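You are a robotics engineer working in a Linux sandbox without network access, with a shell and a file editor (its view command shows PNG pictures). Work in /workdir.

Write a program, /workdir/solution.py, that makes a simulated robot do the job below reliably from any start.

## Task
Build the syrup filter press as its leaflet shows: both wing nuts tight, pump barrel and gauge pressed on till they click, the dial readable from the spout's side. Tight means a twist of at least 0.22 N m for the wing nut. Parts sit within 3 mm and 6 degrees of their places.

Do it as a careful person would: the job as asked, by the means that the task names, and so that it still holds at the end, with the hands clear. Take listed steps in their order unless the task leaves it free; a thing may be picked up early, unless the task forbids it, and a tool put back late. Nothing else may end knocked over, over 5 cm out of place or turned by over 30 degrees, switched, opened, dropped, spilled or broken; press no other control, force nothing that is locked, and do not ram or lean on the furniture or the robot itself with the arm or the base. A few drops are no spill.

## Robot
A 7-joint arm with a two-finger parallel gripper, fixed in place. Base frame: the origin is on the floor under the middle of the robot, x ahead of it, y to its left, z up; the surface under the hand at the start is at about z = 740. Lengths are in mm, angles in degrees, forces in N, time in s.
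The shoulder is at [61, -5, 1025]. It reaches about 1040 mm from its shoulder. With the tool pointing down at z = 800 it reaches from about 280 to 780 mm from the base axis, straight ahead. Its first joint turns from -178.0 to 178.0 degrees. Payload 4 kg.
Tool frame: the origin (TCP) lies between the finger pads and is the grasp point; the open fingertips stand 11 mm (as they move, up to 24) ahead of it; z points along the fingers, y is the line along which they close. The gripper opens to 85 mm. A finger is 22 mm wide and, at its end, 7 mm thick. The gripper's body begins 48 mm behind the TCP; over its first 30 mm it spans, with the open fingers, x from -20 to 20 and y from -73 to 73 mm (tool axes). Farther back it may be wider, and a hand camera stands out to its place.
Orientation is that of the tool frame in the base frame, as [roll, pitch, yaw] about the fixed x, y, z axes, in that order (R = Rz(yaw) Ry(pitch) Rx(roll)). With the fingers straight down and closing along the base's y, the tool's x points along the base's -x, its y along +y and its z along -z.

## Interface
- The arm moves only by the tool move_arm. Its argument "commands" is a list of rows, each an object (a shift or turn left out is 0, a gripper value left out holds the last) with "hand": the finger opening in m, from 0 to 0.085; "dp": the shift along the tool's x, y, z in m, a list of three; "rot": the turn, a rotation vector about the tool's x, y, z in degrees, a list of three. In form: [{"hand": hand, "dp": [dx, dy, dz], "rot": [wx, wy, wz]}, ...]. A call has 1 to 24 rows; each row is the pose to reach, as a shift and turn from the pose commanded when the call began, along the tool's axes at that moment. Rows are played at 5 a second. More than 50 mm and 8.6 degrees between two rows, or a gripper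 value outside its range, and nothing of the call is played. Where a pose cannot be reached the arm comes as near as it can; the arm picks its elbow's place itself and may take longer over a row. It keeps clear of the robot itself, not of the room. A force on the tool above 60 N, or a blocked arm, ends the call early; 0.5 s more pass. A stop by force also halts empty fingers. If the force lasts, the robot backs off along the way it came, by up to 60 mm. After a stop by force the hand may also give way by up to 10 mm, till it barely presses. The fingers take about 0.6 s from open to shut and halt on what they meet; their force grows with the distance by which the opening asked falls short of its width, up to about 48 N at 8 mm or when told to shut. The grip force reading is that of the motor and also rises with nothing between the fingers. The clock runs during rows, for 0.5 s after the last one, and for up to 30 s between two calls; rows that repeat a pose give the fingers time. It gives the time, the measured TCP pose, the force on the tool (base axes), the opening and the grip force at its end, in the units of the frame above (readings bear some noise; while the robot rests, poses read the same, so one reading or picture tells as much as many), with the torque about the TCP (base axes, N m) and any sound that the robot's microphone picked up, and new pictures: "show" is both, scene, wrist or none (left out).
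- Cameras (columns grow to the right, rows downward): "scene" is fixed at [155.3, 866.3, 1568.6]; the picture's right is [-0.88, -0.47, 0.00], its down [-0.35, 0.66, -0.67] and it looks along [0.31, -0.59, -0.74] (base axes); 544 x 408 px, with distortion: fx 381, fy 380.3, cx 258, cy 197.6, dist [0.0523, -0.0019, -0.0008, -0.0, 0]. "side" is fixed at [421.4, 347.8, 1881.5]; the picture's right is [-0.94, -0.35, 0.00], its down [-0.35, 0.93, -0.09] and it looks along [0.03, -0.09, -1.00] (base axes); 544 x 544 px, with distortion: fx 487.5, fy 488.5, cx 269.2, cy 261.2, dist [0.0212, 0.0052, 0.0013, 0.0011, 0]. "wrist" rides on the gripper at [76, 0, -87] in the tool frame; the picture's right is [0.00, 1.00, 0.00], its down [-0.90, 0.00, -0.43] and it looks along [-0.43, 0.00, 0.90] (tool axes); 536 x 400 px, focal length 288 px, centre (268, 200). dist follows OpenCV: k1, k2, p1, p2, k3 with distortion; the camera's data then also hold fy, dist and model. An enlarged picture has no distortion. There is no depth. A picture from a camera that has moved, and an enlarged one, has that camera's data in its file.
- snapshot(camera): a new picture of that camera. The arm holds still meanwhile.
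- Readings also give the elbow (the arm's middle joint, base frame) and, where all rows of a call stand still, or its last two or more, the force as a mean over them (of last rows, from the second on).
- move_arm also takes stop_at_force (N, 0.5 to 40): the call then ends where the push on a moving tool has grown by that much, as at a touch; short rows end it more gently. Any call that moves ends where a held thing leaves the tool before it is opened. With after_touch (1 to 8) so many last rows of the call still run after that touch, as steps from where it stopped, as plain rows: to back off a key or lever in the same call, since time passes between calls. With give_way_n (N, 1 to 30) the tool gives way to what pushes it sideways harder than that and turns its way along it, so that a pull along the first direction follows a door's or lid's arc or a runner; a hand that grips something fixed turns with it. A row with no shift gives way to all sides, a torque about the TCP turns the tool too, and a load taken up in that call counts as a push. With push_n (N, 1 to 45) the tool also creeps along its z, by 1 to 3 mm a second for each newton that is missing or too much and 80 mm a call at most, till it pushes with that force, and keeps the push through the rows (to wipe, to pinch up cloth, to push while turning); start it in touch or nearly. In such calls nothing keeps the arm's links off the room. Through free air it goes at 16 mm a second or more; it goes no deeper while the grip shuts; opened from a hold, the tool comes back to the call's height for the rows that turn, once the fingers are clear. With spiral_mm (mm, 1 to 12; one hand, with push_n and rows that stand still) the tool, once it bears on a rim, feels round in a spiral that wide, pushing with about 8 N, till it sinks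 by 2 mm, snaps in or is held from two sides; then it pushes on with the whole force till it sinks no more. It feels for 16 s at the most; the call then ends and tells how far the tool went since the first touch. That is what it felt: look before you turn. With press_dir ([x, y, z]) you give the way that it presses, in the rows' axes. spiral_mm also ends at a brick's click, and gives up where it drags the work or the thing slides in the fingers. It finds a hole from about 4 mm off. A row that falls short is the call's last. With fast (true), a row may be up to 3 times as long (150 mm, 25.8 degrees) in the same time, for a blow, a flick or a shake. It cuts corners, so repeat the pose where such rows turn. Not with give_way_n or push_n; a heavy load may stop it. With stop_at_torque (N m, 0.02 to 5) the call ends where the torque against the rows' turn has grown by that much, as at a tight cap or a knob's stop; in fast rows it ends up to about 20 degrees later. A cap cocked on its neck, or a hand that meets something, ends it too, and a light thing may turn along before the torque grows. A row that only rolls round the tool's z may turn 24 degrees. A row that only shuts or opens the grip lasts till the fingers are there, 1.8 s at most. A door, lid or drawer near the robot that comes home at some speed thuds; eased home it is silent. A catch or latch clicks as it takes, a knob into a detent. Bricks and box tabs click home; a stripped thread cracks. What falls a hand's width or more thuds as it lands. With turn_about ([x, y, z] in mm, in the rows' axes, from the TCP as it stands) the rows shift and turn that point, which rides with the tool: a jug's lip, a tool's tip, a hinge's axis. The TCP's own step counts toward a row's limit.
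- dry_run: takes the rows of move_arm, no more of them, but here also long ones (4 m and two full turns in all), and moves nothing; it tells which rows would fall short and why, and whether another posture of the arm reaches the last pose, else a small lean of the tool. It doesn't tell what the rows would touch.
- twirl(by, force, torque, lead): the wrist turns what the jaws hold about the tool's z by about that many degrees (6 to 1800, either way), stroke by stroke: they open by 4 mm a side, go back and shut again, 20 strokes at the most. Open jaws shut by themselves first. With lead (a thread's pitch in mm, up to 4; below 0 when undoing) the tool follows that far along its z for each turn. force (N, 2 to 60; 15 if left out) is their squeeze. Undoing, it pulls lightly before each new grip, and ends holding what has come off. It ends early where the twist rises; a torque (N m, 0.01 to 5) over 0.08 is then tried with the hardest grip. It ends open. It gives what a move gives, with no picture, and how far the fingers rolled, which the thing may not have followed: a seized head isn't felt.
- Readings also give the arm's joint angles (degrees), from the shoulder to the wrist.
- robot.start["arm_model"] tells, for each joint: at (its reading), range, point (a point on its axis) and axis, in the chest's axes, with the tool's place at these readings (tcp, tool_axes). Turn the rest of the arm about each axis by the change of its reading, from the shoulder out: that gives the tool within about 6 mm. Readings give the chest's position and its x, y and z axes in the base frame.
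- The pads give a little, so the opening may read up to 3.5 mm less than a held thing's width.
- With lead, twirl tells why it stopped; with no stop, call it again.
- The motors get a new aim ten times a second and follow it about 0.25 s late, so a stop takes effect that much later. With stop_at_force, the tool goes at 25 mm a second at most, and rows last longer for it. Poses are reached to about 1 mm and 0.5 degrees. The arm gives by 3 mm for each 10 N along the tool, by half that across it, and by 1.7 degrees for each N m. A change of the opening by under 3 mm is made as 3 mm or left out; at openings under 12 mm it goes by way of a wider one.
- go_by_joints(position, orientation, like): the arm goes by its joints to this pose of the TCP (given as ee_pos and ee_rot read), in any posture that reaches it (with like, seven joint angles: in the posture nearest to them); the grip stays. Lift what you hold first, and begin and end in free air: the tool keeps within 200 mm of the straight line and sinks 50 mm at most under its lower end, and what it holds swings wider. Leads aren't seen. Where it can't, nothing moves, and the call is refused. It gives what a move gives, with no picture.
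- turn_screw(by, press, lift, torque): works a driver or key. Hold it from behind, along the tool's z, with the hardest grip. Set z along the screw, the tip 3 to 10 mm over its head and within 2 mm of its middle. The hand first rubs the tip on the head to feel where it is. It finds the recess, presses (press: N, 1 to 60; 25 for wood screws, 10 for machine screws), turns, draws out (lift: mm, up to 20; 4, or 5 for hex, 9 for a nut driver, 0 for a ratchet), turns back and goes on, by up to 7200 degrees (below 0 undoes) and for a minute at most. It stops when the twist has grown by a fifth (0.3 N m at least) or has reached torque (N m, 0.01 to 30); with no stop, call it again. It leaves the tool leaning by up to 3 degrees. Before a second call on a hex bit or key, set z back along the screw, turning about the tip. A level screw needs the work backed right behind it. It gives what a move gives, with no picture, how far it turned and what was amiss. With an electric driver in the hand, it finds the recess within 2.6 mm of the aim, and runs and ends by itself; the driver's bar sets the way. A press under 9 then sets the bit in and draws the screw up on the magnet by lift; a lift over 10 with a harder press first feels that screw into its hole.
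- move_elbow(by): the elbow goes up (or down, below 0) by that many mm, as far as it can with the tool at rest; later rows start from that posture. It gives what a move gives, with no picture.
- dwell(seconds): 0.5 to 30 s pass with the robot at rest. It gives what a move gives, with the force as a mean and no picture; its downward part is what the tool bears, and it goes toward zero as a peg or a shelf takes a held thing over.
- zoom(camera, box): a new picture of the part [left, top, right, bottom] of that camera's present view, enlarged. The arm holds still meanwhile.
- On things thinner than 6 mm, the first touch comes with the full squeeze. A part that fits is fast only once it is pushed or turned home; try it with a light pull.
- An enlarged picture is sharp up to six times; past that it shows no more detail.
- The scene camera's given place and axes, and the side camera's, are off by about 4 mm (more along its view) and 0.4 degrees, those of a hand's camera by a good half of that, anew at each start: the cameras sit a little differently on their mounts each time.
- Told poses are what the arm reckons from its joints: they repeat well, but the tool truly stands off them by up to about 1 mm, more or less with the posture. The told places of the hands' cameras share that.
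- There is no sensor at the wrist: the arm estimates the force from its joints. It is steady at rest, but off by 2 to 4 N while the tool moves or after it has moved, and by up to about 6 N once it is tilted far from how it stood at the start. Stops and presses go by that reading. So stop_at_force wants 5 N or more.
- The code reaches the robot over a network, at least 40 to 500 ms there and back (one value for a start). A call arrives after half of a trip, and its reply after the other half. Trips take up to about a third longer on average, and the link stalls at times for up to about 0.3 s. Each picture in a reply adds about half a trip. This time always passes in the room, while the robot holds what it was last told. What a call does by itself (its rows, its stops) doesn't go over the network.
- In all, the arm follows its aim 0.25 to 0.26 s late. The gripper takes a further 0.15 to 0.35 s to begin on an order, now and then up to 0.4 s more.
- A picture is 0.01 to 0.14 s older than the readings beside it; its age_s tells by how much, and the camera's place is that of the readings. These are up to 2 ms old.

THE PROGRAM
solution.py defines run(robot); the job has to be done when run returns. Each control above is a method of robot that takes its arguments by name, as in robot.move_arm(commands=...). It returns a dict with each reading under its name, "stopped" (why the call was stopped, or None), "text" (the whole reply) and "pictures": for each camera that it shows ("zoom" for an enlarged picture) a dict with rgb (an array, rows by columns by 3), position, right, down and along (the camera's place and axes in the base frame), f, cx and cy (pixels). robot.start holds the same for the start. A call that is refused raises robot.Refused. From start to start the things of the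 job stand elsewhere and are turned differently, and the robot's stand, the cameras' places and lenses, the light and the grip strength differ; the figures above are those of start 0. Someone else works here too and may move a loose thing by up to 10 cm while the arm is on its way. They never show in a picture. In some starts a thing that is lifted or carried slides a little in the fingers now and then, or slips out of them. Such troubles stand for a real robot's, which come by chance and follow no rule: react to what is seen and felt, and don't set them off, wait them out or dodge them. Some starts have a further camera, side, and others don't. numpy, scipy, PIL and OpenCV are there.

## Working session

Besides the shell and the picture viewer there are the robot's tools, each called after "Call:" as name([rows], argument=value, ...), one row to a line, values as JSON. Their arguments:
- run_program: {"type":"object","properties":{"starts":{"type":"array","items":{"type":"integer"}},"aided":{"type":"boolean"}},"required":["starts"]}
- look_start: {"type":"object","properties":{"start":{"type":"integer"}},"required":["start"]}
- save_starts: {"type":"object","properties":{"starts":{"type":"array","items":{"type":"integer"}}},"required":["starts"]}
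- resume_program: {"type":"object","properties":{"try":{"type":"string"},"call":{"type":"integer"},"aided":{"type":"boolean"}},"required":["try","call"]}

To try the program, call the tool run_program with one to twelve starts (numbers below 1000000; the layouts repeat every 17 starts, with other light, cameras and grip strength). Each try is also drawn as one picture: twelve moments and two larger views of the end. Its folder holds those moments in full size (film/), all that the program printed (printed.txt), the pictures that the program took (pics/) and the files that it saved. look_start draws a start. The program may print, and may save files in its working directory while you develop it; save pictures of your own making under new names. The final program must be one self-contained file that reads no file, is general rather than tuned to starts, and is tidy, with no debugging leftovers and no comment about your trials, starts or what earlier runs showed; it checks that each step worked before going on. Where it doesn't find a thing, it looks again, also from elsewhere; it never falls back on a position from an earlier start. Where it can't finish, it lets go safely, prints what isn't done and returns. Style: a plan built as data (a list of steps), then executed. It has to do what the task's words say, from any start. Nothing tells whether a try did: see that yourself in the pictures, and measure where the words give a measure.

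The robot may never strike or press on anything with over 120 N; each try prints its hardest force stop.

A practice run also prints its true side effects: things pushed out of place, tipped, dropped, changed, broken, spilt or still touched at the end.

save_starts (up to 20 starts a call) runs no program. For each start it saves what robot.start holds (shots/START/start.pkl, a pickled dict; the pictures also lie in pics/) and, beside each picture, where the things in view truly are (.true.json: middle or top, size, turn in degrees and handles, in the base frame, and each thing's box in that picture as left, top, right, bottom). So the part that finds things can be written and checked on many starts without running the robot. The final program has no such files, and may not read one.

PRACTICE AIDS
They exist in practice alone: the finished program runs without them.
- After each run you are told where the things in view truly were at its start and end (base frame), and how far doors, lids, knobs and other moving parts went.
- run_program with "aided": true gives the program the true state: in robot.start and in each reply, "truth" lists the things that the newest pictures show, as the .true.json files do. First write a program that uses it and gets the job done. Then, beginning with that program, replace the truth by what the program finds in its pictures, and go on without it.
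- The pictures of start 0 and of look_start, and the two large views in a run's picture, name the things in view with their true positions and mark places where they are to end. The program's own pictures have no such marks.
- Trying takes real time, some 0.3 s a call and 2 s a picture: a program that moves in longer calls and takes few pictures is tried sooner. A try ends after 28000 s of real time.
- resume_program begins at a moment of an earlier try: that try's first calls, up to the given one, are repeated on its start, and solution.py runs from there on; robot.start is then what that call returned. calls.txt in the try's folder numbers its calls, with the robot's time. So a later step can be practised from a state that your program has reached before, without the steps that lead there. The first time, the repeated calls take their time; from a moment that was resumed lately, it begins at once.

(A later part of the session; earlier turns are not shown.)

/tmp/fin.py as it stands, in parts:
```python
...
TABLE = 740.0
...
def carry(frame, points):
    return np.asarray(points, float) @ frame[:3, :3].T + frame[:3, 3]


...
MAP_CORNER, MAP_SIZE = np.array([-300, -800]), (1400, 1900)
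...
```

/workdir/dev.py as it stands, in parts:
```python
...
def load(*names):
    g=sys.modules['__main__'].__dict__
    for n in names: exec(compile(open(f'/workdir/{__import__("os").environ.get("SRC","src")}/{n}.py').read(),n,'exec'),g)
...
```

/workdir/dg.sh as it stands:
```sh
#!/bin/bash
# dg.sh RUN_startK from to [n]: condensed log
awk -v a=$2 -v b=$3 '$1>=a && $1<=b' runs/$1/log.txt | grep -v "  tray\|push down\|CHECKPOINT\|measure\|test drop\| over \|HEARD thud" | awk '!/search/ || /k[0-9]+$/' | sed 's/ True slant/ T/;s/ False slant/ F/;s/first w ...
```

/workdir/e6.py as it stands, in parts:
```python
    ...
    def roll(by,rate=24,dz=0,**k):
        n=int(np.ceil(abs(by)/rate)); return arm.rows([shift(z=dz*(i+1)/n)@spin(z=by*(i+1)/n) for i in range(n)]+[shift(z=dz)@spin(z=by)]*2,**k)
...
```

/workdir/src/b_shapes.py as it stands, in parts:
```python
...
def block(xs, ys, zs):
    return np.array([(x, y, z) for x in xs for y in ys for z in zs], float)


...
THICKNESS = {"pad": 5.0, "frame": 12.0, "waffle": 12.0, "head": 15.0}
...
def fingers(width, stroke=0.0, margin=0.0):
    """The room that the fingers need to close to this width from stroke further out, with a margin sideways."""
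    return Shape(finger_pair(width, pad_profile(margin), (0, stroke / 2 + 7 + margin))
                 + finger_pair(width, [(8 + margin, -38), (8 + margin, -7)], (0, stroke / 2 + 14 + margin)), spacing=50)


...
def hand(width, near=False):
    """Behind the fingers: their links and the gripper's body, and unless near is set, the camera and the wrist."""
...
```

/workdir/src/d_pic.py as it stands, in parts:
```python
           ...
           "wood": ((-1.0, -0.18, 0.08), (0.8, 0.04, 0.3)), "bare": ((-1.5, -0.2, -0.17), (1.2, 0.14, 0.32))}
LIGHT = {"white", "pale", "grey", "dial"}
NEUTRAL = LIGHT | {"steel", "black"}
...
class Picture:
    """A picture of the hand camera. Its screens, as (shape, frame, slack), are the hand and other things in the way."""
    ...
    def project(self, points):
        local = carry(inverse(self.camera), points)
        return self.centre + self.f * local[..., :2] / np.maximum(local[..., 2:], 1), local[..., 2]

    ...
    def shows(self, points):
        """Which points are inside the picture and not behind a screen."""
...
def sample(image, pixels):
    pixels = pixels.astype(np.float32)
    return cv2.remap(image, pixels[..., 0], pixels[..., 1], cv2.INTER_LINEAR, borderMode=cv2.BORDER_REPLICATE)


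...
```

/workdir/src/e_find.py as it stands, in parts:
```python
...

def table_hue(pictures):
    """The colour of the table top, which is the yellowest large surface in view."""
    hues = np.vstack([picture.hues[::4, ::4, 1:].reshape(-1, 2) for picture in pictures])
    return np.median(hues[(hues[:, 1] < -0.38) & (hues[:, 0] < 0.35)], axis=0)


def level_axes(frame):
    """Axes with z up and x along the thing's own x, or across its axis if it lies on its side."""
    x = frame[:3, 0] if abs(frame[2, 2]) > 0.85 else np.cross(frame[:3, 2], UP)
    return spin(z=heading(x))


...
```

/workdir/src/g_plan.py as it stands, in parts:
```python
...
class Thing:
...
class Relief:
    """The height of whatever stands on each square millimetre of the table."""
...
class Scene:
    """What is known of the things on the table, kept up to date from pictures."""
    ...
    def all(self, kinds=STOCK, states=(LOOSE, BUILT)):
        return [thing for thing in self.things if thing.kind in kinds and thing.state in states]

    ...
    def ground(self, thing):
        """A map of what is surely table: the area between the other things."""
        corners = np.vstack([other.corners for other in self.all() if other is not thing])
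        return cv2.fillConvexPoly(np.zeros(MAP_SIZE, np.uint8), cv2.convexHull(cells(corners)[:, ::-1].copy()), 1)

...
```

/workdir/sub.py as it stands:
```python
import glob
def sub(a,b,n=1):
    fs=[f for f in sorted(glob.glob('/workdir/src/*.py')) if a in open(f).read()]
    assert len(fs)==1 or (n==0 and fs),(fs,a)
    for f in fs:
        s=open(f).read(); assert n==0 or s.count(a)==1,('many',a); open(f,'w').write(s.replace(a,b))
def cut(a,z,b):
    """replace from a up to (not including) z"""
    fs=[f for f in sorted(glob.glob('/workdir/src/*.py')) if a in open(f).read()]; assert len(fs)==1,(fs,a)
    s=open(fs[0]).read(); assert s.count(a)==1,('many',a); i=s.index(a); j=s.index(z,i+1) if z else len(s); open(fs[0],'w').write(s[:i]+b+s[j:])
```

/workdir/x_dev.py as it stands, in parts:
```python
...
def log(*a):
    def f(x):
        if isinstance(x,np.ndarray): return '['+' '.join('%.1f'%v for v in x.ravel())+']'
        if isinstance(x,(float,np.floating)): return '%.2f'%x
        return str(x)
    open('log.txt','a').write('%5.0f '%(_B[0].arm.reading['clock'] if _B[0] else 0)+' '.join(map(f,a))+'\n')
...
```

View /workdir/v/m.png

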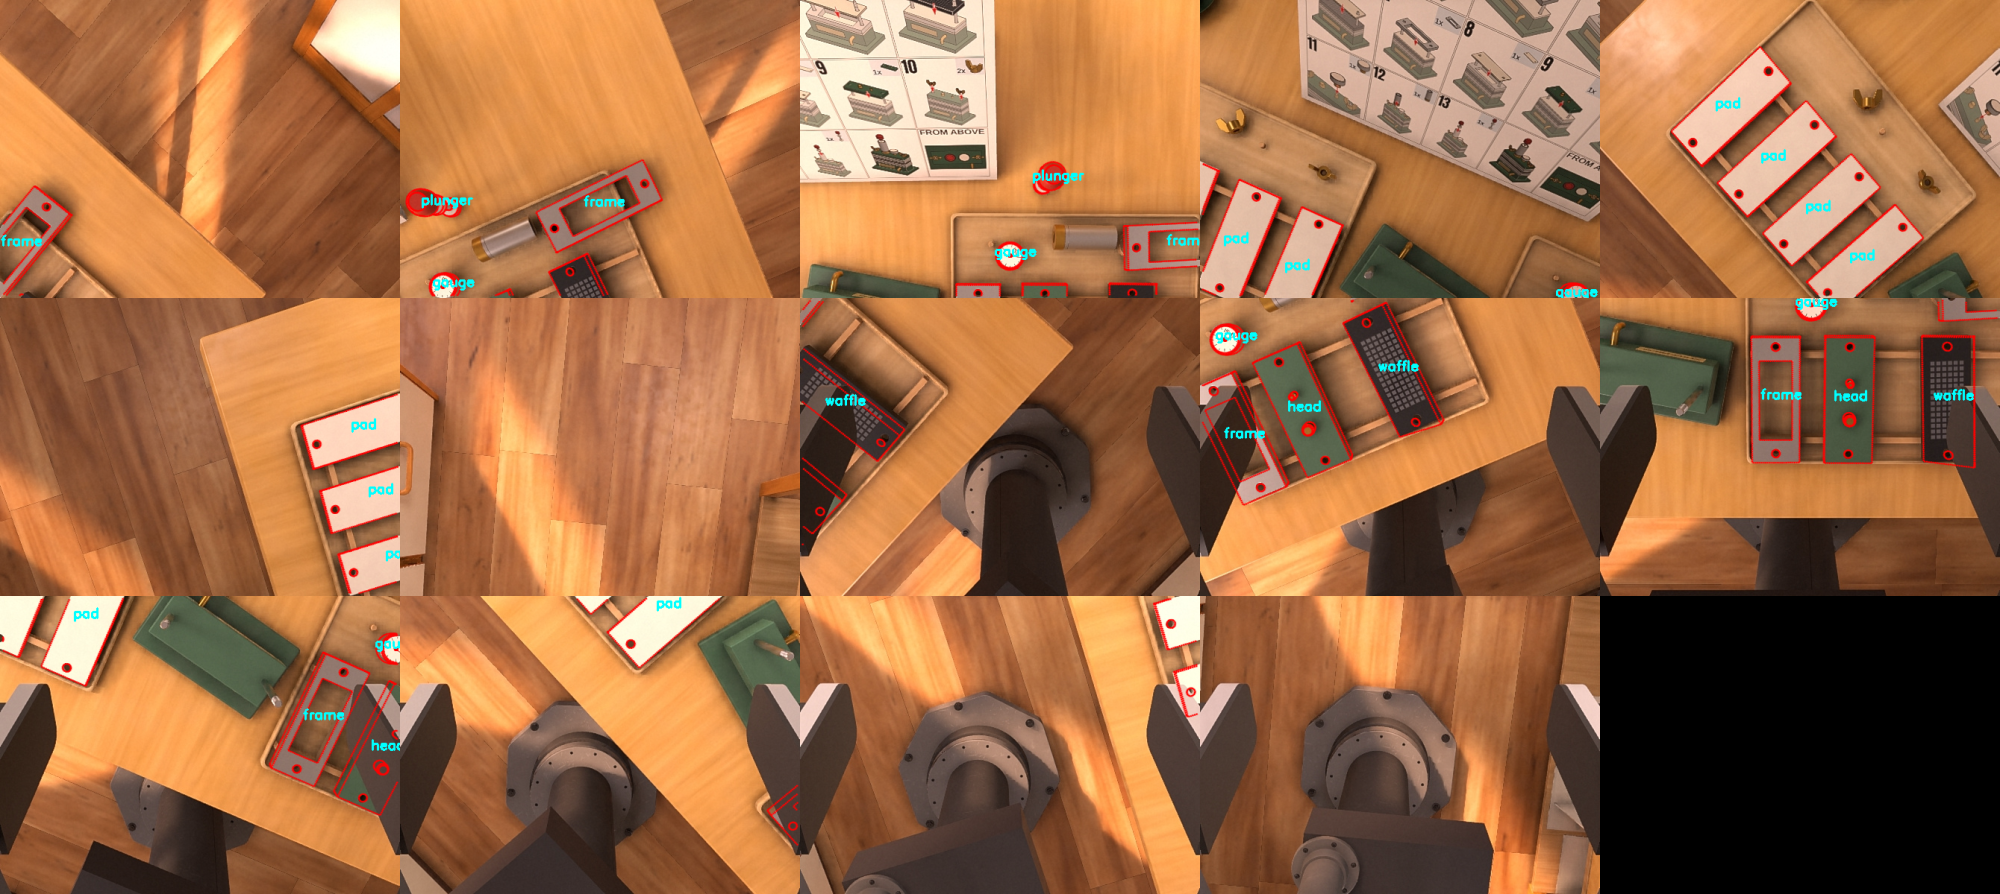

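```bash
cd /workdir && export OMP_NUM_THREADS=1 && cat > /tmp/t19.py <<'E'
import os,sys; os.chdir('/workdir'); sys.path.insert(0,'/workdir')
from dev import *
load('a_base','b_shapes','c_kin','d_pic','e_find','g_plan')
def raw(q):
    w=round(q['width'])
    return Picture(dict(rgb=cv2.imdecode(q['png'],1),f=q['f'],cx=q['centre'][0]+.5,cy=q['centre'][1]+.5),q['camera'],[(fingers(w),q['tool'],1.0),(hand(w,True),q['tool'],2.0)])
def true_hues(d,pics):
    """hue of the bare table, pads and stand from the known layout"""
    things=[Thing(*t) for t in d['things'] if t[1] is not None]
    sc=Scene(); sc.things=things
    rel=Relief(things); g=sc.ground(None)
    pl=np.dstack(np.mgrid[:MAP_SIZE[0]:7,:MAP_SIZE[1]:7]); ok=(g[::7,::7]>0)&(cv2.dilate(rel.coarse,np.ones((41,41)))[::7,::7]<=TABLE)
    P=np.c_[pl[ok]+MAP_CORNER,np.full(ok.sum(),TABLE)]
    pads=np.vstack([carry(t.frame,block(np.arange(-50,51,10),(-15,0,15),[5])) for t in things if t.kind=='pad'])
    out=[]
    for Q in (P,pads):
        H=[sample(p.hues,p.project(Q[p.shows(Q)])[0][None])[0] for p in pics if p.shows(Q).any()]
        out.append(np.median(np.vstack(H),0) if H else np.zeros(3))
    return out
if __name__=='__main__':
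  for f in sorted(glob.glob('runs/02[1-7]_*/s001.pkl')):
    d=pickle.load(open(f,'rb')); pics=[raw(q) for q in d['pics']]
    h=table_hue(pics); t,pd=true_hues(d,pics)
    print(f[5:-9],h,'true',t[1:],'err',h-t[1:],'pad-table',pd-t,'<<<' if np.abs(h-t[1:]).max()>.04 else '')
E
python3 /tmp/t19.py | cut -c1-130
```

```text
021_start45 [ 0.27 -0.54] true [ 0.26 -0.56] err [0.01 0.03] pad-table [ 0.42 -0.26  0.49] 
021_start46 [ 0.29 -0.53] true [ 0.28 -0.56] err [0.01 0.03] pad-table [ 0.45 -0.26  0.52] 
021_start47 [ 0.33 -0.54] true [ 0.33 -0.55] err [-0.    0.02] pad-table [ 0.38 -0.26  0.5 ] 
021_start48 [ 0.26 -0.49] true [ 0.25 -0.52] err [0.   0.03] pad-table [ 0.46 -0.26  0.5 ] 
021_start49 [ 0.31 -0.52] true [ 0.3  -0.54] err [0.   0.02] pad-table [ 0.41 -0.25  0.48] 
021_start50 [ 0.2  -0.45] true [ 0.2  -0.46] err [0.   0.01] pad-table [ 0.48 -0.2   0.46] 
022_start51 [ 0.28 -0.51] true [ 0.27 -0.54] err [0.01 0.03] pad-table [ 0.38 -0.25  0.5 ] 
022_start52 [ 0.24 -0.49] true [ 0.23 -0.51] err [0.01 0.02] pad-table [ 0.4  -0.24  0.49] 
022_start53 [ 0.24 -0.51] true [ 0.23 -0.54] err [0.01 0.03] pad-table [ 0.44 -0.25  0.51] 
022_start54 [ 0.28 -0.49] true [ 0.27 -0.52] err [0.01 0.04] pad-table [ 0.46 -0.25  0.49] 
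022_start55 [ 0.24 -0.47] true [ 0.23 -0.5 ] err [0.02 0.02] pad-table [ 0.37 -0.26  0.48] 
022_start56 [ 0.33 -0.54] true [ 0.33 -0.56] err [-0.    0.03] pad-table [ 0.5  -0.27  0.5 ] 
022_start57 [ 0.29 -0.49] true [ 0.28 -0.48] err [ 0.01 -0.  ] pad-table [ 0.4  -0.28  0.48] 
022_start58 [ 0.33 -0.54] true [ 0.33 -0.56] err [-0.    0.02] pad-table [ 0.34 -0.26  0.48] 
022_start59 [ 0.19 -0.45] true [ 0.19 -0.48] err [-0.    0.03] pad-table [ 0.36 -0.24  0.48] 
022_start60 [ 0.29 -0.51] true [ 0.28 -0.55] err [0.01 0.04] pad-table [ 0.35 -0.28  0.55] <<<
022_start61 [ 0.28 -0.52] true [ 0.26 -0.56] err [0.02 0.03] pad-table [ 0.47 -0.26  0.52] 
022_start62 [ 0.27 -0.52] true [ 0.26 -0.52] err [0.02 0.  ] pad-table [ 0.47 -0.25  0.48] 
023_start63 [ 0.27 -0.49] true [ 0.26 -0.53] err [0.01 0.04] pad-table [ 0.31 -0.24  0.48] 
023_start64 [ 0.32 -0.53] true [ 0.31 -0.56] err [0.   0.03] pad-table [ 0.42 -0.27  0.49] 
023_start65 [ 0.26 -0.49] true [ 0.26 -0.52] err [0.01 0.03] pad-table [ 0.44 -0.25  0.48] 
023_start66 [ 0.29 -0.5 ] true [ 0.29 -0.53] err [0.01 0.03] pad-table [ 0.37 -0.25  0.49] 
023_start67 [ 0.3  -0.53] true [ 0.3  -0.55] err [0.   0.02] pad-table [ 0.42 -0.26  0.5 ] 
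023_start70 [ 0.29 -0.55] true [ 0.28 -0.58] err [0.01 0.03] pad-table [ 0.51 -0.25  0.49] 
023_start73 [ 0.24 -0.46] true [ 0.22 -0.52] err [0.02 0.06] pad-table [ 0.41 -0.25  0.5 ] <<<
023_start74 [ 0.3  -0.55] true [ 0.31 -0.61] err [-0.01  0.05] pad-table [ 0.68 -0.26  0.48] <<<
023_start75 [ 0.29 -0.47] true [ 0.27 -0.54] err [0.02 0.07] pad-table [ 0.37 -0.25  0.48] <<<
023_start79 [ 0.25 -0.5 ] true [ 0.25 -0.52] err [0.01 0.02] pad-table [ 0.37 -0.25  0.48] 
025_start80 [ 0.29 -0.53] true [ 0.28 -0.54] err [0.01 0.01] pad-table [ 0.31 -0.25  0.49] 
025_start81 [ 0.3  -0.52] true [ 0.3 -0.6] err [0.   0.08] pad-table [ 0.56 -0.26  0.52] <<<
025_start82 [ 0.27 -0.51] true [ 0.26 -0.56] err [0.02 0.05] pad-table [ 0.49 -0.26  0.52] <<<
025_start83 [ 0.31 -0.53] true [ 0.31 -0.54] err [0.   0.01] pad-table [ 0.36 -0.31  0.53] 
025_start84 [ 0.23 -0.5 ] true [ 0.22 -0.54] err [0.01 0.05] pad-table [ 0.44 -0.25  0.5 ] <<<
025_start85 [ 0.27 -0.48] true [ 0.26 -0.5 ] err [0.01 0.01] pad-table [ 0.37 -0.23  0.46] 
025_start86 [ 0.3  -0.53] true [ 0.29 -0.54] err [0.   0.01] pad-table [ 0.46 -0.26  0.5 ] 
025_start87 [ 0.26 -0.41] true [ 0.26 -0.39] err [ 0.01 -0.01] pad-table [ 0.42 -0.25  0.46] 
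025_start88 [ 0.17 -0.42] true [ 0.16 -0.42] err [ 0.01 -0.01] pad-table [ 0.4  -0.23  0.42] 
025_start89 [ 0.24 -0.45] true [ 0.23 -0.44] err [ 0. -0.] pad-table [ 0.37 -0.25  0.45] 
025_start90 [ 0.25 -0.48] true [ 0.24 -0.51] err [0.01 0.03] pad-table [ 0.44 -0.25  0.49] 
025_start91 [ 0.31 -0.55] true [ 0.31 -0.57] err [-0.    0.03] pad-table [ 0.46 -0.31  0.5 ] 
027_start100 [ 0.27 -0.49] true [ 0.25 -0.56] err [0.02 0.06] pad-table [ 0.21 -0.25  0.51] <<<
027_start101 [ 0.26 -0.5 ] true [ 0.25 -0.53] err [0.01 0.03] pad-table [ 0.53 -0.26  0.49] 
027_start102 [ 0.24 -0.49] true [ 0.23 -0.51] err [0.01 0.02] pad-table [ 0.41 -0.25  0.49] 
027_start103 [ 0.23 -0.48] true [ 0.22 -0.49] err [0.   0.01] pad-table [ 0.39 -0.25  0.48] 
027_start92 [ 0.27 -0.46] true [ 0.24 -0.53] err [0.03 0.07] pad-table [ 0.34 -0.25  0.49] <<<
027_start93 [ 0.24 -0.47] true [ 0.23 -0.52] err [0.01 0.05] pad-table [ 0.41 -0.25  0.49] <<<
027_start94 [ 0.21 -0.47] true [ 0.2  -0.49] err [0.01 0.03] pad-table [ 0.41 -0.25  0.49] 
027_start95 [ 0.33 -0.52] true [ 0.34 -0.58] err [-0.02  0.06] pad-table [ 0.44 -0.28  0.51] <<<
027_start96 [ 0.26 -0.49] true [ 0.25 -0.49] err [0.01 0.01] pad-table [ 0.36 -0.25  0.48] 
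027_start97 [ 0.29 -0.52] true [ 0.28 -0.55] err [0.01 0.03] pad-table [ 0.34 -0.25  0.49] 
027_start98 [ 0.29 -0.5 ] true [ 0.28 -0.55] err [0.01 0.05] pad-table [ 0.42 -0.25  0.49] <<<
027_start99 [ 0.33 -0.46] true [ 0.37 -0.45] err [-0.04 -0.  ] pad-table [ 0.56 -0.2   0.33] <<<
```

```bash
cd /workdir && export OMP_NUM_THREADS=1 && cat > /tmp/t20.py <<'E'
exec(open('/tmp/t19.py').read().split("if __name__")[0])
ref=pickle.load(open('runs/025_start82/s001.pkl','rb')); th=[Thing(*t) for t in ref['things'] if t[1] is not None]
def of(k): return [t for t in th if t.kind==k][0]
sc=Scene(); sc.things=th; rel=Relief(th); g=sc.ground(None)
pl=np.dstack(np.mgrid[:MAP_SIZE[0]:7,:MAP_SIZE[1]:7]); ok=(g[::7,::7]>0)&(cv2.dilate(rel.coarse,np.ones((41,41)))[::7,::7]<=TABLE)
S={'table':np.c_[pl[ok]+MAP_CORNER,np.full(ok.sum(),TABLE)],
 'pad':np.vstack([carry(t.frame,block(np.arange(-50,51,10),(-15,0,15),[5])) for t in th if t.kind=='pad']),
 'stand':carry(of('stand').frame,block(np.arange(-50,51,10),(-20,20),[50])),
 'tray':carry(of('pad tray').frame,block(np.arange(-150,151,10),(60,110),[6])),
 'frame':np.vstack([carry(t.frame,block((-56,-54,54,56),(-20,-10,10,20),[12])) for t in th if t.kind=='frame']),
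 'paper':carry(of('leaflet').frame,[(x,-96+152*s,265*s) for x in range(-200,201,10) for s in (.1,.2,.3)])}
for run in ('025_start82','023_start65','027_start99'):
    d=pickle.load(open('runs/%s/s001.pkl'%run,'rb')); pics=[raw(q) for q in d['pics']]; print(run,d['pics'][0]['hue'])
    for k,Q in S.items():
        R=[(np.median(sample(p.hues,p.project(Q[p.shows(Q)])[0][None])[0],0),np.median(sample(p.rgb,p.project(Q[p.shows(Q)])[0][None])[0],0)) for p in pics if p.shows(Q).sum()>len(Q)/6]
        print('  %-6s'%k,' | '.join('%s %s'%(h[1:],c.astype(int)) for h,c in R[:4]))
E
python3 /tmp/t20.py
```

```text
025_start82 [ 0.27 -0.51]
  table  [ 0.27 -0.55] [129  97  53] | [ 0.26 -0.56] [153 116  63] | [ 0.24 -0.54] [177 139  77] | [ 0.26 -0.58] [156 119  64]
  pad    [-0.   -0.04] [214 215 206] | [-0.   -0.05] [197 197 187] | [-0.01 -0.04] [187 188 180] | [-0.02 -0.03] [208 211 205]
  stand  [-0.3  -0.18] [57 79 64] | [-0.34 -0.19] [55 80 65] | [-0.36 -0.19] [51 77 61] | [-0.33 -0.19] [54 77 63]
  tray   [ 0.16 -0.31] [185 158 114] | [ 0.16 -0.32] [154 129  93]
  frame  [ 0.01 -0.04] [103 102  97] | [ 0.01 -0.03] [91 89 87] | [-0.02 -0.01] [123 125 125] | [-0.   -0.02] [108 108 105]
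  paper  [-0.01 -0.03] [176 177 168] | [-0.01 -0.02] [199 200 195]
023_start65 [ 0.26 -0.49]
  table  [ 0.26 -0.5 ] [193 148  87] | [ 0.26 -0.51] [171 130  75] | [ 0.25 -0.52] [170 131  75] | [ 0.26 -0.56] [185 141  78]
  pad    [ 0.01 -0.04] [206 204 196] | [ 0.   -0.02] [225 224 220] | [ 0.01 -0.04] [222 220 211] | [ 0.   -0.01] [240 240 237]
  stand  [-0.3  -0.17] [ 81 113  95] | [-0.33 -0.18] [54 78 65] | [-0.33 -0.17] [66 95 79] | [-0.32 -0.17] [ 78 108  93]
  tray   [ 0.17 -0.31] [174 147 105] | [ 0.17 -0.32] [182 153 109]
  frame  [0.02 0.01] [136 135 136] | [0.   0.01] [140 140 141] | [0.   0.01] [156 155 158] | [ 0.01 -0.  ] [129 129 129]
  paper  [ 0.02 -0.03] [184 182 178] | [ 0.02 -0.03] [175 172 167]
027_start99 [ 0.33 -0.45]
  table  [ 0.43 -0.61] [215 138  72] | [ 0.42 -0.61] [230 148  76] | [ 0.42 -0.62] [187 122  63] | [ 0.42 -0.65] [200 128  64]
  pad    [ 0.17 -0.13] [225 189 165] | [ 0.01 -0.12] [254 250 222] | [ 0.17 -0.13] [233 195 171] | [ 0.17 -0.12] [253 213 188]
  stand  [-0.14 -0.26] [83 97 74] | [-0.15 -0.27] [58 69 51] | [-0.17 -0.28] [ 85 101  75] | [-0.16 -0.28] [ 89 106  78]
  tray   [ 0.33 -0.4 ] [191 136  89] | [ 0.33 -0.41] [195 139  89]
  frame  [ 0.19 -0.09] [161 133 120] | [ 0.19 -0.08] [151 124 114] | [ 0.17 -0.07] [196 164 153] | [ 0.18 -0.07] [167 139 128]
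  paper  [ 0.08 -0.12] [232 208 182] | [ 0.19 -0.12] [196 163 146]
```

```bash
cd /workdir && ./dg.sh 027_start100 1600 2200 70 | cut -c1-100
```

```text
 1607 search barrel 0.30 [588.5 300.8 761.3] 87.57 k144 k145
 1627 grip barrel 33 T 35.00 [-4.1 8.3 66.5]
 1638 at grip None [0.7 -0.0 1.3] [-0.7 1.5 3.8] room 2.00
 1640 gripped 32.10 39.30 [-0.6 0.5 6.1]
 1642 held barrel 0.65 [-1.3 0.1 0.7] [-0.5 -0.6 -0.4] k148
 1663 held barrel 0.72 [-0.5 -0.6 -0.5] [0.4 -0.8 0.6] k149
 1669 down TOUCH [0.6 0.4 -0.9] [0.8 -0.6 0.7] slant 56.10
 1683 search barrel 0.54 [558.5 279.7 745.9] 0.04 k150 k151
 1692 grip barrel 33 T 0.02 [0.0 0.0 69.3]
 1702 at grip None [0.3 -0.2 -0.3] [1.3 0.6 -1.0] room 45.31
 1704 gripped 32.10 39.30 [1.8 -0.1 -2.0]
 1705 held barrel 0.60 [-0.5 -0.3 0.6] [-0.3 0.2 0.1] k154
 1719 held barrel 0.58 [0.4 -0.0 -0.3] [0.0 0.1 -0.4] k157
 1727 slide TOUCH [0.5 -0.4 11.1] [0.6 0.3 0.4]
 1744 spiral  [0.0 -3.3 4.0] [-3.1 -2.6 5.2]
 1746 slide TOUCH [0.3 0.6 3.3] [-0.1 0.2 -0.8]
 1756 search barrel 0.59 [374.5 428.2 867.1] 3.65 k158 k159
 1764 grip barrel 33 T 2.51 [0.3 0.3 69.3]
 1774 at grip None [0.2 -0.1 -0.6] [0.3 0.0 -0.4] room 51.36
 1775 gripped 32.10 39.40 [0.4 -0.2 -0.5]
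 1777 held barrel 0.55 [0.1 -0.1 0.4] [-0.3 0.6 -0.1] k162
 1793 held barrel 0.56 [-0.3 -0.1 0.2] [0.1 -0.1 -0.0] k165
 1801 slide TOUCH [-0.2 -0.0 11.0] [0.6 0.6 0.3]
 1818 spiral  [3.0 -1.7 10.4] [0.3 3.1 5.8]
 1820 slide TOUCH [0.2 -0.2 10.1] [1.2 -0.2 -1.9]
 1825 spiral it sank and bears again, or is h [1.2 -4.2 4.8] [1.2 1.3 -1.6]
 1827 slide TOUCH [-0.0 0.0 5.0] [1.2 0.6 -1.7]
 1836 search barrel 0.59 [374.3 428.2 866.9] 2.06 k166 k167
 1844 grip barrel 33 T 1.48 [-0.1 0.2 69.3]
 1853 at grip None [0.4 0.8 0.1] [1.3 0.6 -0.7] room 21.29
 1854 gripped 32.10 40.10 [1.4 1.0 -0.6]
 1856 held barrel 0.51 [0.6 0.1 0.5] [0.3 0.7 0.0] k170
 1874 held barrel 0.58 [-0.1 -0.0 -0.0] [0.0 -0.1 0.1] k173
 1882 slide TOUCH [0.2 0.3 10.6] [-0.2 0.4 -1.4]
 1899 spiral  [5.5 -3.7 5.7] [3.4 1.7 3.9]
 1901 slide TOUCH [-0.1 -0.1 3.6] [1.8 0.6 -1.5]
 1911 search barrel 0.59 [374.2 428.2 866.7] 2.40 k174 k175
 1918 grip barrel 33 T 0.88 [-0.0 -0.4 69.3]
 1928 at grip None [-0.0 -0.5 0.6] [0.6 0.6 -0.8] room 20.99
 1930 gripped 32.70 49.20 [0.6 0.9 -0.8]
 1932 held barrel 0.53 [-0.4 0.1 0.6] [-0.7 0.3 0.1] k178
 1950 held barrel 0.53 [0.1 -0.2 -0.0] [0.2 0.1 0.0] k181
 1958 slide TOUCH [-0.5 -1.0 10.5] [1.3 0.6 -0.8]
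 1975 spiral  [1.6 -6.0 5.6] [1.5 1.3 6.2]
 1977 slide TOUCH [-0.0 0.2 3.5] [1.7 0.9 -1.8]
 1986 search barrel 0.56 [374.2 428.2 866.5] 2.79 k182 k183
 1994 grip barrel 33 T 1.14 [-0.1 0.4 69.3]
 2003 at grip None [0.5 0.1 -0.7] [1.0 0.1 -1.9] room 51.35
 2005 gripped 32.40 49.40 [0.9 -0.2 -1.5]
 2007 held barrel 0.52 [0.0 0.1 0.6] [-0.3 0.5 -0.2] k186
 2026 held barrel 0.53 [-0.2 -0.1 0.1] [0.1 -0.1 -0.3] k189
 2034 slide TOUCH [-0.5 -0.3 10.2] [0.5 0.2 -1.2]
 2048 spiral it sank and bears again, or is h [2.4 -2.2 3.3] [1.2 -0.8 -0.8]
 2050 slide None [-0.1 0.1 3.2] [-0.4 -1.7 7.9]
 2060 search barrel 0.60 [374.1 428.3 867.0] 0.96 k190 k191
 2077 touch TOUCH [-0.4 0.2 1.4] [0.7 0.5 -0.6]
 2079 push 10 [-0.3 0.9 1.5] [-0.7 -0.9 10.9] 23.10
 2081 push 15 [-0.1 1.2 1.3] [-1.3 -1.3 15.0] 23.10
 2083 push 20 [0.2 1.3 0.8] [-1.8 -1.4 20.0] 23.70
 2085 push 25 [0.1 2.1 -0.2] [-1.7 -2.6 25.0] 23.70
 2086 push 30 [-1.9 -0.2 -3.5] [1.9 0.1 -2.3] 23.10
 2089 push 35 [-0.7 5.1 -7.1] [-2.6 -1.8 30.1] 26.10
 2090    HEARD snap
 2092 up [0.2 -0.2 19.9] [1.2 -0.2 -3.0] 23.10
 2097 TROUBLE the pump barrel did not click home
 2110 touch None [-0.3 0.5 -5.2] [1.5 0.4 -0.2]
 2113 up [-0.1 0.2 19.9] [1.6 0.5 -2.8] 23.10
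 2118 TROUBLE the pump barrel did not click home
 2130 touch None [0.1 0.3 -5.0] [0.7 0.8 0.1]
 2134 up [-0.4 -0.1 20.1] [1.8 0.5 -4.0] 23.10
```

```bash
cd /workdir && awk '$1>=1480 && $1<=1640' runs/027_start95/log.txt | grep -v "CHECK\|tray" | cut -c1-100 | head -40; echo;  awk '$1>=1745 && $1<=1930' runs/027_start97/log.txt | grep -v "CHECK\|tray" | cut -c1-100 | head -40
```

```text
 1482 held barrel 0.58 [0.3 -0.2 -0.3] [0.1 -0.1 -0.2] k151
 1487 over [0.2 0.1 2.7] [0.0 -0.1 -0.1] [-1.4 0.8 -1.0]
 1489 slide TOUCH [0.1 0.2 4.7] [-2.6 0.2 -1.3]
 1496 search barrel 0.65 [509.3 207.8 867.6] 0.57 k152 k153
 1496 sits pump barrel [-0.2 -0.2 5.6] 0.57 0.57
 1510 touch TOUCH [-0.2 -0.2 1.4] [-2.6 0.2 0.4]
 1511 push 10 [0.1 0.2 1.0] [-2.9 -0.1 10.1] 24.10
 1513 push 15 [0.2 0.5 0.5] [-4.0 -0.4 14.5] 24.10
 1515 push 20 [0.0 1.0 -0.1] [-4.5 -0.4 19.9] 24.10
 1516 push 25 [-2.4 1.5 -8.1] [-7.4 0.5 7.9] 26.00
 1519 up [1.0 -0.7 15.9] [-0.6 -0.5 -1.0] 23.10
 1524 measure stand 0.77 [-0.0 -0.1 -0.2] [0.0 -0.0 -0.1] k154
 1524 measure barrel 0.13 [0.7 -0.4 -0.7] [-0.4 0.1 -0.1] k155
 1524 TROUBLE the barrel is not where it was
 1530 search barrel 0.42 [510.8 203.8 865.6] 4.64
 1530 search barrel 0.42 [510.8 203.8 865.6] 4.64
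 1538 search barrel 0.60 [509.5 207.6 865.5] 6.94 k156 k157
 1538 sits pump barrel [-0.1 -0.4 3.5] 6.94 6.94
 1547 touch None [0.5 0.6 -3.1] [-1.1 -1.0 3.4]
 1549 push 10 [1.1 1.2 -4.1] [-1.7 -1.6 9.9] 23.10
 1550 push 15 [2.2 1.2 -5.1] [-0.9 -0.9 14.1] 23.70
 1554 up [-0.6 -0.8 15.5] [-0.7 0.0 -1.4] 23.10
 1558 measure stand 0.74 [0.0 0.1 -0.4] [0.1 0.0 0.1] k158
 1558 measure barrel 0.11 [1.0 -0.3 0.7] [-0.2 -0.2 0.2] k159
 1558 TROUBLE the barrel is not where it was
 1564 search barrel 0.55 [508.4 207.1 868.3] 7.39
 1569 search barrel 0.62 [509.2 207.8 863.7] 7.66 k160 k161
 1569 sits pump barrel [-0.4 -0.2 1.7] 7.66 7.66
 1579 touch None [0.5 0.0 -1.6] [-1.0 0.9 4.5]
 1580 push 10 [0.8 0.0 -2.4] [-2.1 0.4 9.5] 23.70
 1582 push 15 [3.2 0.1 -3.8] [-0.6 0.6 15.0] 24.10
 1584 push 20 [-1.4 0.5 -23.6] [-5.2 -0.5 2.0] 23.70
 1587 up [0.9 0.1 19.9] [-1.5 0.6 -0.5] 23.70
 1591 measure stand 0.73 [0.2 -0.0 -0.5] [0.1 -0.0 0.0] k162
 1591 measure barrel 0.08 [0.3 -0.0 0.9] [-0.2 -0.4 0.6] k163
 1591 TROUBLE the barrel is not where it was
 1598 search barrel 0.57 [509.2 204.0 866.5] 9.19
 1602 search barrel 0.62 [509.1 208.1 864.2] 8.83 k164 k165
 1602 sits pump barrel [-0.8 -0.0 2.3] 8.83 8.83
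 1602 grip barrel 33 True slant 8.82 [0.0 0.0 69.3]

 1751 measure stand 0.62 [-0.4 0.1 -0.6] [-0.0 0.0 0.1] k161
 1751 measure barrel 0.56 [-0.2 -0.1 -0.2] [-0.0 0.3 0.0] k162
 1755 held plunger 0.47 [1.6 -0.1 -3.9] [0.1 -0.3 0.0] k163
 1761 over [0.5 -0.2 3.5] [0.1 -0.2 -0.2] [-2.5 1.7 1.1]
 1766 slide None [-0.0 -0.0 2.7] [-4.7 0.9 12.1]
 1783 spiral  [1.1 0.7 2.7] [-5.5 -2.0 10.8]
 1785 slide None [0.2 -0.1 2.6] [-5.8 -2.8 18.5]
 1802 spiral  [0.5 0.3 2.7] [-4.4 -4.4 9.0]
 1804 slide None [0.2 0.0 2.6] [-6.0 -5.0 17.9]
 1821 spiral  [-2.0 0.2 2.8] [3.6 1.3 8.4]
 1823 slide None [-0.1 0.3 2.4] [-0.5 0.4 17.7]
 1840 spiral  [-1.6 -0.0 2.5] [1.6 -2.2 8.9]
 1840 TROUBLE the plunger does not slide down
 1852 search stand 0.42 [514.2 220.8 739.5] 0.05
 1871 search stand 0.41 [515.4 220.3 739.4] 0.02 k164 k165
 1899 measure stand 0.61 [0.4 -0.3 -0.1] [-0.0 -0.1 -0.1] k166
 1899 measure barrel 0.59 [-1.3 0.8 0.5] [-1.0 -1.0 0.1] k167
 1903 held plunger 0.53 [2.0 0.3 3.0] [-0.2 2.6 0.0] k168
 1909 over [0.2 -0.7 3.1] [-0.2 0.0 -0.2] [-1.0 0.8 2.4]
 1914 slide None [0.2 -0.5 -1.0] [-2.4 0.4 6.8]
 1924 search plunger 0.66 [535.8 215.0 878.7] 0.39 k169 k170
 1924 sits plunger [0.4 0.3 -0.8] 0.39 0.39
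```

```bash
cd /workdir; cat x_exp.py | head -40; awk '$1>=1700 && $1<=2272' runs/027_start100/log.txt | grep "measure stand\|measure head\|sits\|TROUBLE\|search stand\|search head" | cut -c1-100 | head -50
```

```text
def run(robot):
    b=restore(robot,BLOB); arm=b.arm
    pad=min(b.scene.all(("pad",),(LOOSE,)),key=lambda t:length(t.middle[:2]-[22,725]))
    pad.frame=pose((311,521,750))@spin(z=55)
    b.locate(pad)
    for force,opening,dist in ((6,0,30),(10,0,30),(6,0,-30),(6,30,40),(15,0,40)):
        arm.opening=opening
        x=unit(pad.frame[:3,0]*[1,1,0]); x=x if x[1]<0 else -x
        top=pad.middle+45*x+[0,0,3+fingertip(opening)]
        tool=shift(z=-15)@b.easiest([shift(z=15)@downward(top,heading(x)+h,l) for h in (0,90,180,270) for l in (0,)],0.0,(0,))[0]
        b.travel(shift(z=30)@tool); b.go(shift(z=10)@tool)
        s=arm.move(shift(z=-8)@tool,stride=2,stop_at_force=5); log('touch',why(s),(arm.tool-tool)[:3,3],arm.force)
        arm.push(force); log('pushed',(arm.tool-tool)[:3,3],arm.force)
        start=arm.tool; before=pad.middle
        steps=[inverse(start)@pose(x*d)@start for d in np.linspace(0,dist,9)[1:]]
        s=arm.rows(steps+steps[-1:],push_n=force); log('dragged',s,(arm.tool-start)[:3,3],arm.force)
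        for _ in range(2): arm.move(shift(z=25)@arm.tool,stride=8)
        b.locate(pad); log('RESULT',force,opening,dist,pad.middle-before,(pad.middle-before)@x,pad.tilt,heading(pad.frame[:3,0]))
 1716 measure stand 0.21 [0.3 -0.6 -0.1] [-0.0 0.0 -4.1] k155
 1716 measure head 0.33 [-1.0 -1.7 -1.2] [0.1 -0.1 -2.7] k156
 1756 sits pump barrel [5.5 -5.7 6.6] 3.65 3.65
 1790 measure stand 0.44 [-2.8 -0.7 -0.2] [0.0 -0.0 -2.5] k163
 1790 measure head 0.21 [1.1 1.2 -0.2] [0.1 0.1 1.5] k164
 1836 sits pump barrel [6.8 -6.4 6.6] 2.06 2.06
 1868 measure stand 0.36 [2.0 -1.9 0.2] [-0.1 0.0 -0.0] k171
 1868 measure head 0.28 [0.4 0.3 0.4] [0.1 -0.0 0.8] k172
 1911 sits pump barrel [4.5 -4.6 5.9] 2.40 2.40
 1944 measure stand 0.43 [-0.1 0.1 0.7] [0.0 -0.0 0.0] k179
 1944 measure head 0.31 [0.5 0.2 0.5] [-0.0 -0.1 0.3] k180
 1986 sits pump barrel [4.1 -4.9 5.3] 2.79 2.79
 2020 measure stand 0.37 [1.4 -1.5 0.4] [0.0 -0.1 0.1] k187
 2020 measure head 0.37 [0.3 -0.9 0.1] [0.1 -0.1 -0.3] k188
 2060 sits pump barrel [2.3 -2.5 5.7] 0.96 0.96
 2097 measure stand 0.69 [4.2 -3.9 -0.5] [-0.0 -0.0 -0.1] k192
 2097 sits pump barrel [3.0 -1.7 9.2] 0.74 0.74
 2097 TROUBLE the pump barrel did not click home
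 2118 measure stand 0.82 [-0.6 0.2 -0.5] [0.0 0.0 0.0] k194
 2118 sits pump barrel [1.1 -1.0 10.7] 3.15 3.15
 2118 TROUBLE the pump barrel did not click home
 2139 measure stand 0.82 [0.4 0.3 -0.8] [0.0 -0.0 -0.0] k196
 2139 sits pump barrel [0.1 -0.1 11.3] 3.59 3.59
 2139 TROUBLE the pump barrel did not click home
 2160 measure stand 0.80 [-0.2 0.0 -0.7] [0.0 0.0 0.1] k198
 2160 sits pump barrel [-0.1 0.3 8.5] 3.81 3.81
 2160 TROUBLE the pump barrel did not click home
 2181 measure stand 0.81 [0.3 -0.2 -0.9] [0.0 0.0 -0.0] k200
 2181 sits pump barrel [-0.5 -0.1 2.4] 4.06 4.06
 2192 sits plunger [258.4 -169.8 -135.0] 0.16 0.16
 2219 measure stand 0.66 [-0.2 -0.4 0.1] [-0.1 0.1 -0.0] k207
 2263 sits plunger [-1.4 1.2 -2.5] 0.37 0.37
```

```bash
cd /workdir && export OMP_NUM_THREADS=1 && python3 - <<'E'
from sub import *
cut('''def table_hue(pictures):''','''def level_axes''','''def table_hue(pictures):
    """The table top's colour in this light: the one beside which the pictures also show all of PALETTE."""
    hues = np.vstack([picture.hues[::4, ::4, 1:].reshape(-1, 2) for picture in pictures])
    edges = np.arange(-1.6, 1.6, 0.01)
    amounts = np.log(cv2.GaussianBlur(np.histogram2d(*hues.T, [edges, edges])[0], (0, 0), 3) + 0.01)
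    merit = amounts + sum(np.roll(amounts, -np.rint(100 * hue).astype(int), (0, 1)) for hue in PALETTE)
    rough = edges[list(np.unravel_index(merit.argmax(), merit.shape))]
    return np.median(hues[(hues < rough + (0.09, 0.15)).all(1)], axis=0)


''')
sub('''LIGHT = {"white"''','''PALETTE = np.array([(-0.1, 0.21), (-0.25, 0.49), (-0.59, 0.35)])  # the usual hues of trays, pads and the stand
LIGHT = {"white"''')
E
cat > /tmp/t21.py <<'E'
exec(open('/tmp/t19.py').read().split("if __name__")[0])
worst=0
for f in sorted(glob.glob('runs/02[1-7]_*/s001.pkl')):
    d=pickle.load(open(f,'rb')); pics=[raw(q) for q in d['pics']]
    h=table_hue(pics); old=d['pics'][0]['hue']
    out=[]
    for cast in ((.2,-.15),(-.2,.25),(.15,.2),(-.15,-.2)):
        ps=[]
        for q,p in zip(d['pics'],pics):
            rgb=np.clip(p.rgb*np.exp([cast[0],0,cast[1]])*0.9,0,255).astype('u1')
            ps.append(Picture(dict(rgb=rgb,f=p.f,cx=0,cy=0),p.camera))
        out.append(np.abs(table_hue(ps)-h-np.array(cast)*.94).max())
    if np.abs(h-old).max()>.015 or max(out)>.035: print(f[5:-9],h,'old',old,np.array(out))
E
python3 /tmp/t21.py
```

```text
021_start47 [ 0.34 -0.51] old [ 0.33 -0.54] [0.   0.01 0.   0.01]
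021_start49 [ 0.32 -0.49] old [ 0.31 -0.52] [0.   0.01 0.   0.01]
021_start50 [ 0.21 -0.44] old [ 0.2  -0.46] [0. 0. 0. 0.]
022_start55 [ 0.25 -0.44] old [ 0.24 -0.47] [0.   0.01 0.   0.01]
022_start56 [ 0.35 -0.5 ] old [ 0.33 -0.54] [0.   0.   0.   0.01]
022_start58 [ 0.35 -0.52] old [ 0.33 -0.54] [0.01 0.01 0.01 0.01]
022_start59 [ 0.2  -0.41] old [ 0.19 -0.45] [0.01 0.01 0.   0.01]
023_start64 [ 0.33 -0.52] old [ 0.32 -0.53] [0. 0. 0. 0.]
025_start81 [ 0.32 -0.55] old [ 0.3  -0.52] [0.   0.01 0.   0.01]
025_start83 [ 0.34 -0.53] old [ 0.31 -0.53] [0.01 0.   0.01 0.01]
025_start87 [ 0.27 -0.37] old [ 0.26 -0.41] [0. 0. 0. 0.]
025_start88 [ 0.19 -0.36] old [ 0.17 -0.42] [0.   0.01 0.   0.01]
025_start89 [ 0.25 -0.39] old [ 0.24 -0.45] [0.   0.01 0.   0.01]
025_start90 [ 0.25 -0.45] old [ 0.25 -0.48] [0.   0.01 0.   0.01]
027_start100 [ 0.27 -0.51] old [ 0.27 -0.49] [0.   0.   0.01 0.01]
027_start94 [ 0.22 -0.42] old [ 0.21 -0.47] [0.   0.01 0.01 0.01]
027_start95 [ 0.36 -0.53] old [ 0.33 -0.52] [0.01 0.   0.   0.01]
027_start99 [ 0.43 -0.59] old [ 0.33 -0.45] [0.   0.   0.   0.01]
```

View /workdir/runs/027_start100/film.png

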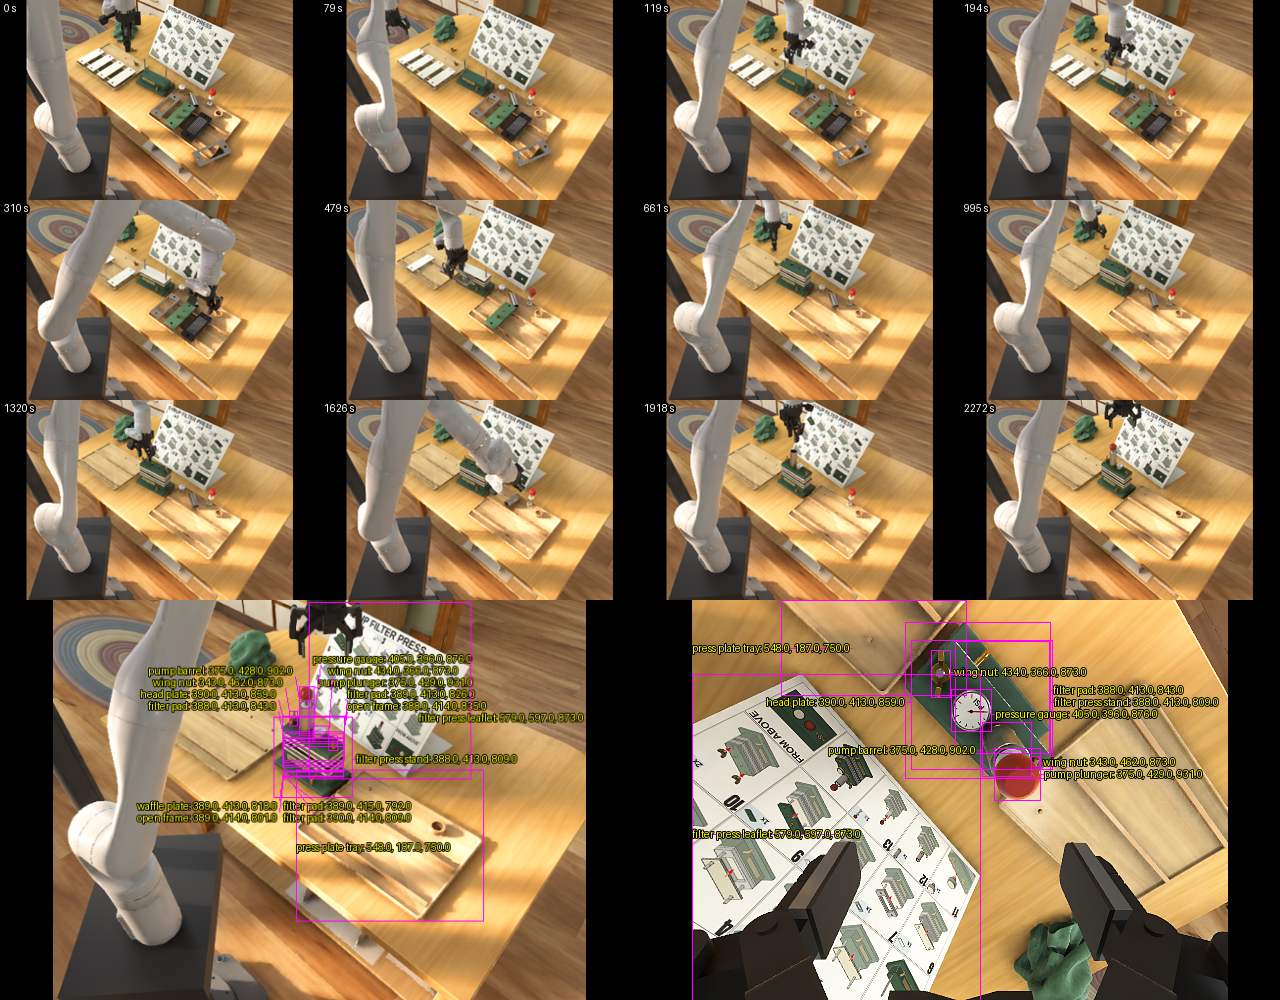

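```bash
cd /workdir && export OMP_NUM_THREADS=1 && cat > /tmp/t22.py <<'E'
exec(open('/tmp/t19.py').read().split("if __name__")[0])
R=[]
for f in sorted(glob.glob('runs/02[1-7]_*/s001.pkl')):
    d=pickle.load(open(f,'rb')); pics=[raw(q) for q in d['pics']]
    things=[Thing(*t) for t in d['things'] if t[1] is not None]
    def at(Q):
        H=np.vstack([np.c_[sample(p.hues,p.project(Q[p.shows(Q)])[0][None])[0],sample(p.rgb,p.project(Q[p.shows(Q)])[0][None])[0].max(1)] for p in pics if p.shows(Q).any()])
        return np.median(H[H[:,3]<245,1:3],0)
    neutral=at(np.vstack([carry(t.frame,block((-56,-54,54,56),(-20,-10,10,20),[THICKNESS[t.kind]])) for t in things if t.kind in('frame','pad')]))
    hues = np.vstack([picture.hues[::4, ::4, 1:].reshape(-1, 2) for picture in pics])
    edges = np.arange(-1.6, 1.6, 0.01)
    amounts = np.log(cv2.GaussianBlur(np.histogram2d(*hues.T, [edges, edges])[0], (0, 0), 3) + 0.01)
    merit = amounts + sum(np.roll(amounts, -np.rint(100 * hue).astype(int), (0, 1)) for hue in PALETTE)
    rough = edges[list(np.unravel_index(merit.argmax(), merit.shape))]
    R.append([d['pics'][0]['hue']-neutral,rough-neutral,table_hue(pics)-neutral,np.median(hues[(hues < rough + (0.06, 0.1)).all(1)], axis=0)-neutral])
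R=np.array(R)[:-1]
for i,n in enumerate(('old','rough','new','narrow')): print(n,np.median(R[:,i],0).round(3)*100,R[:,i].std(0)*100,R[:,i].min(0),R[:,i].max(0))
E
python3 /tmp/t22.py; ls runs/027_start100 | grep -v "^[ks][0-9]\|^cp_"
```

```text
old [ 25.7 -48.1] [0.88 2.28] [ 0.24 -0.53] [ 0.28 -0.42]
rough [ 26.  -50.5] [0.85 1.87] [ 0.25 -0.58] [ 0.3  -0.47]
new [ 26.1 -47.3] [0.97 2.52] [ 0.25 -0.53] [ 0.3  -0.39]
narrow [ 25.4 -50.1] [0.87 1.73] [ 0.24 -0.56] [ 0.28 -0.45]
calls.txt
film
film.png
log.txt
pics
printed.txt
solution.py
```

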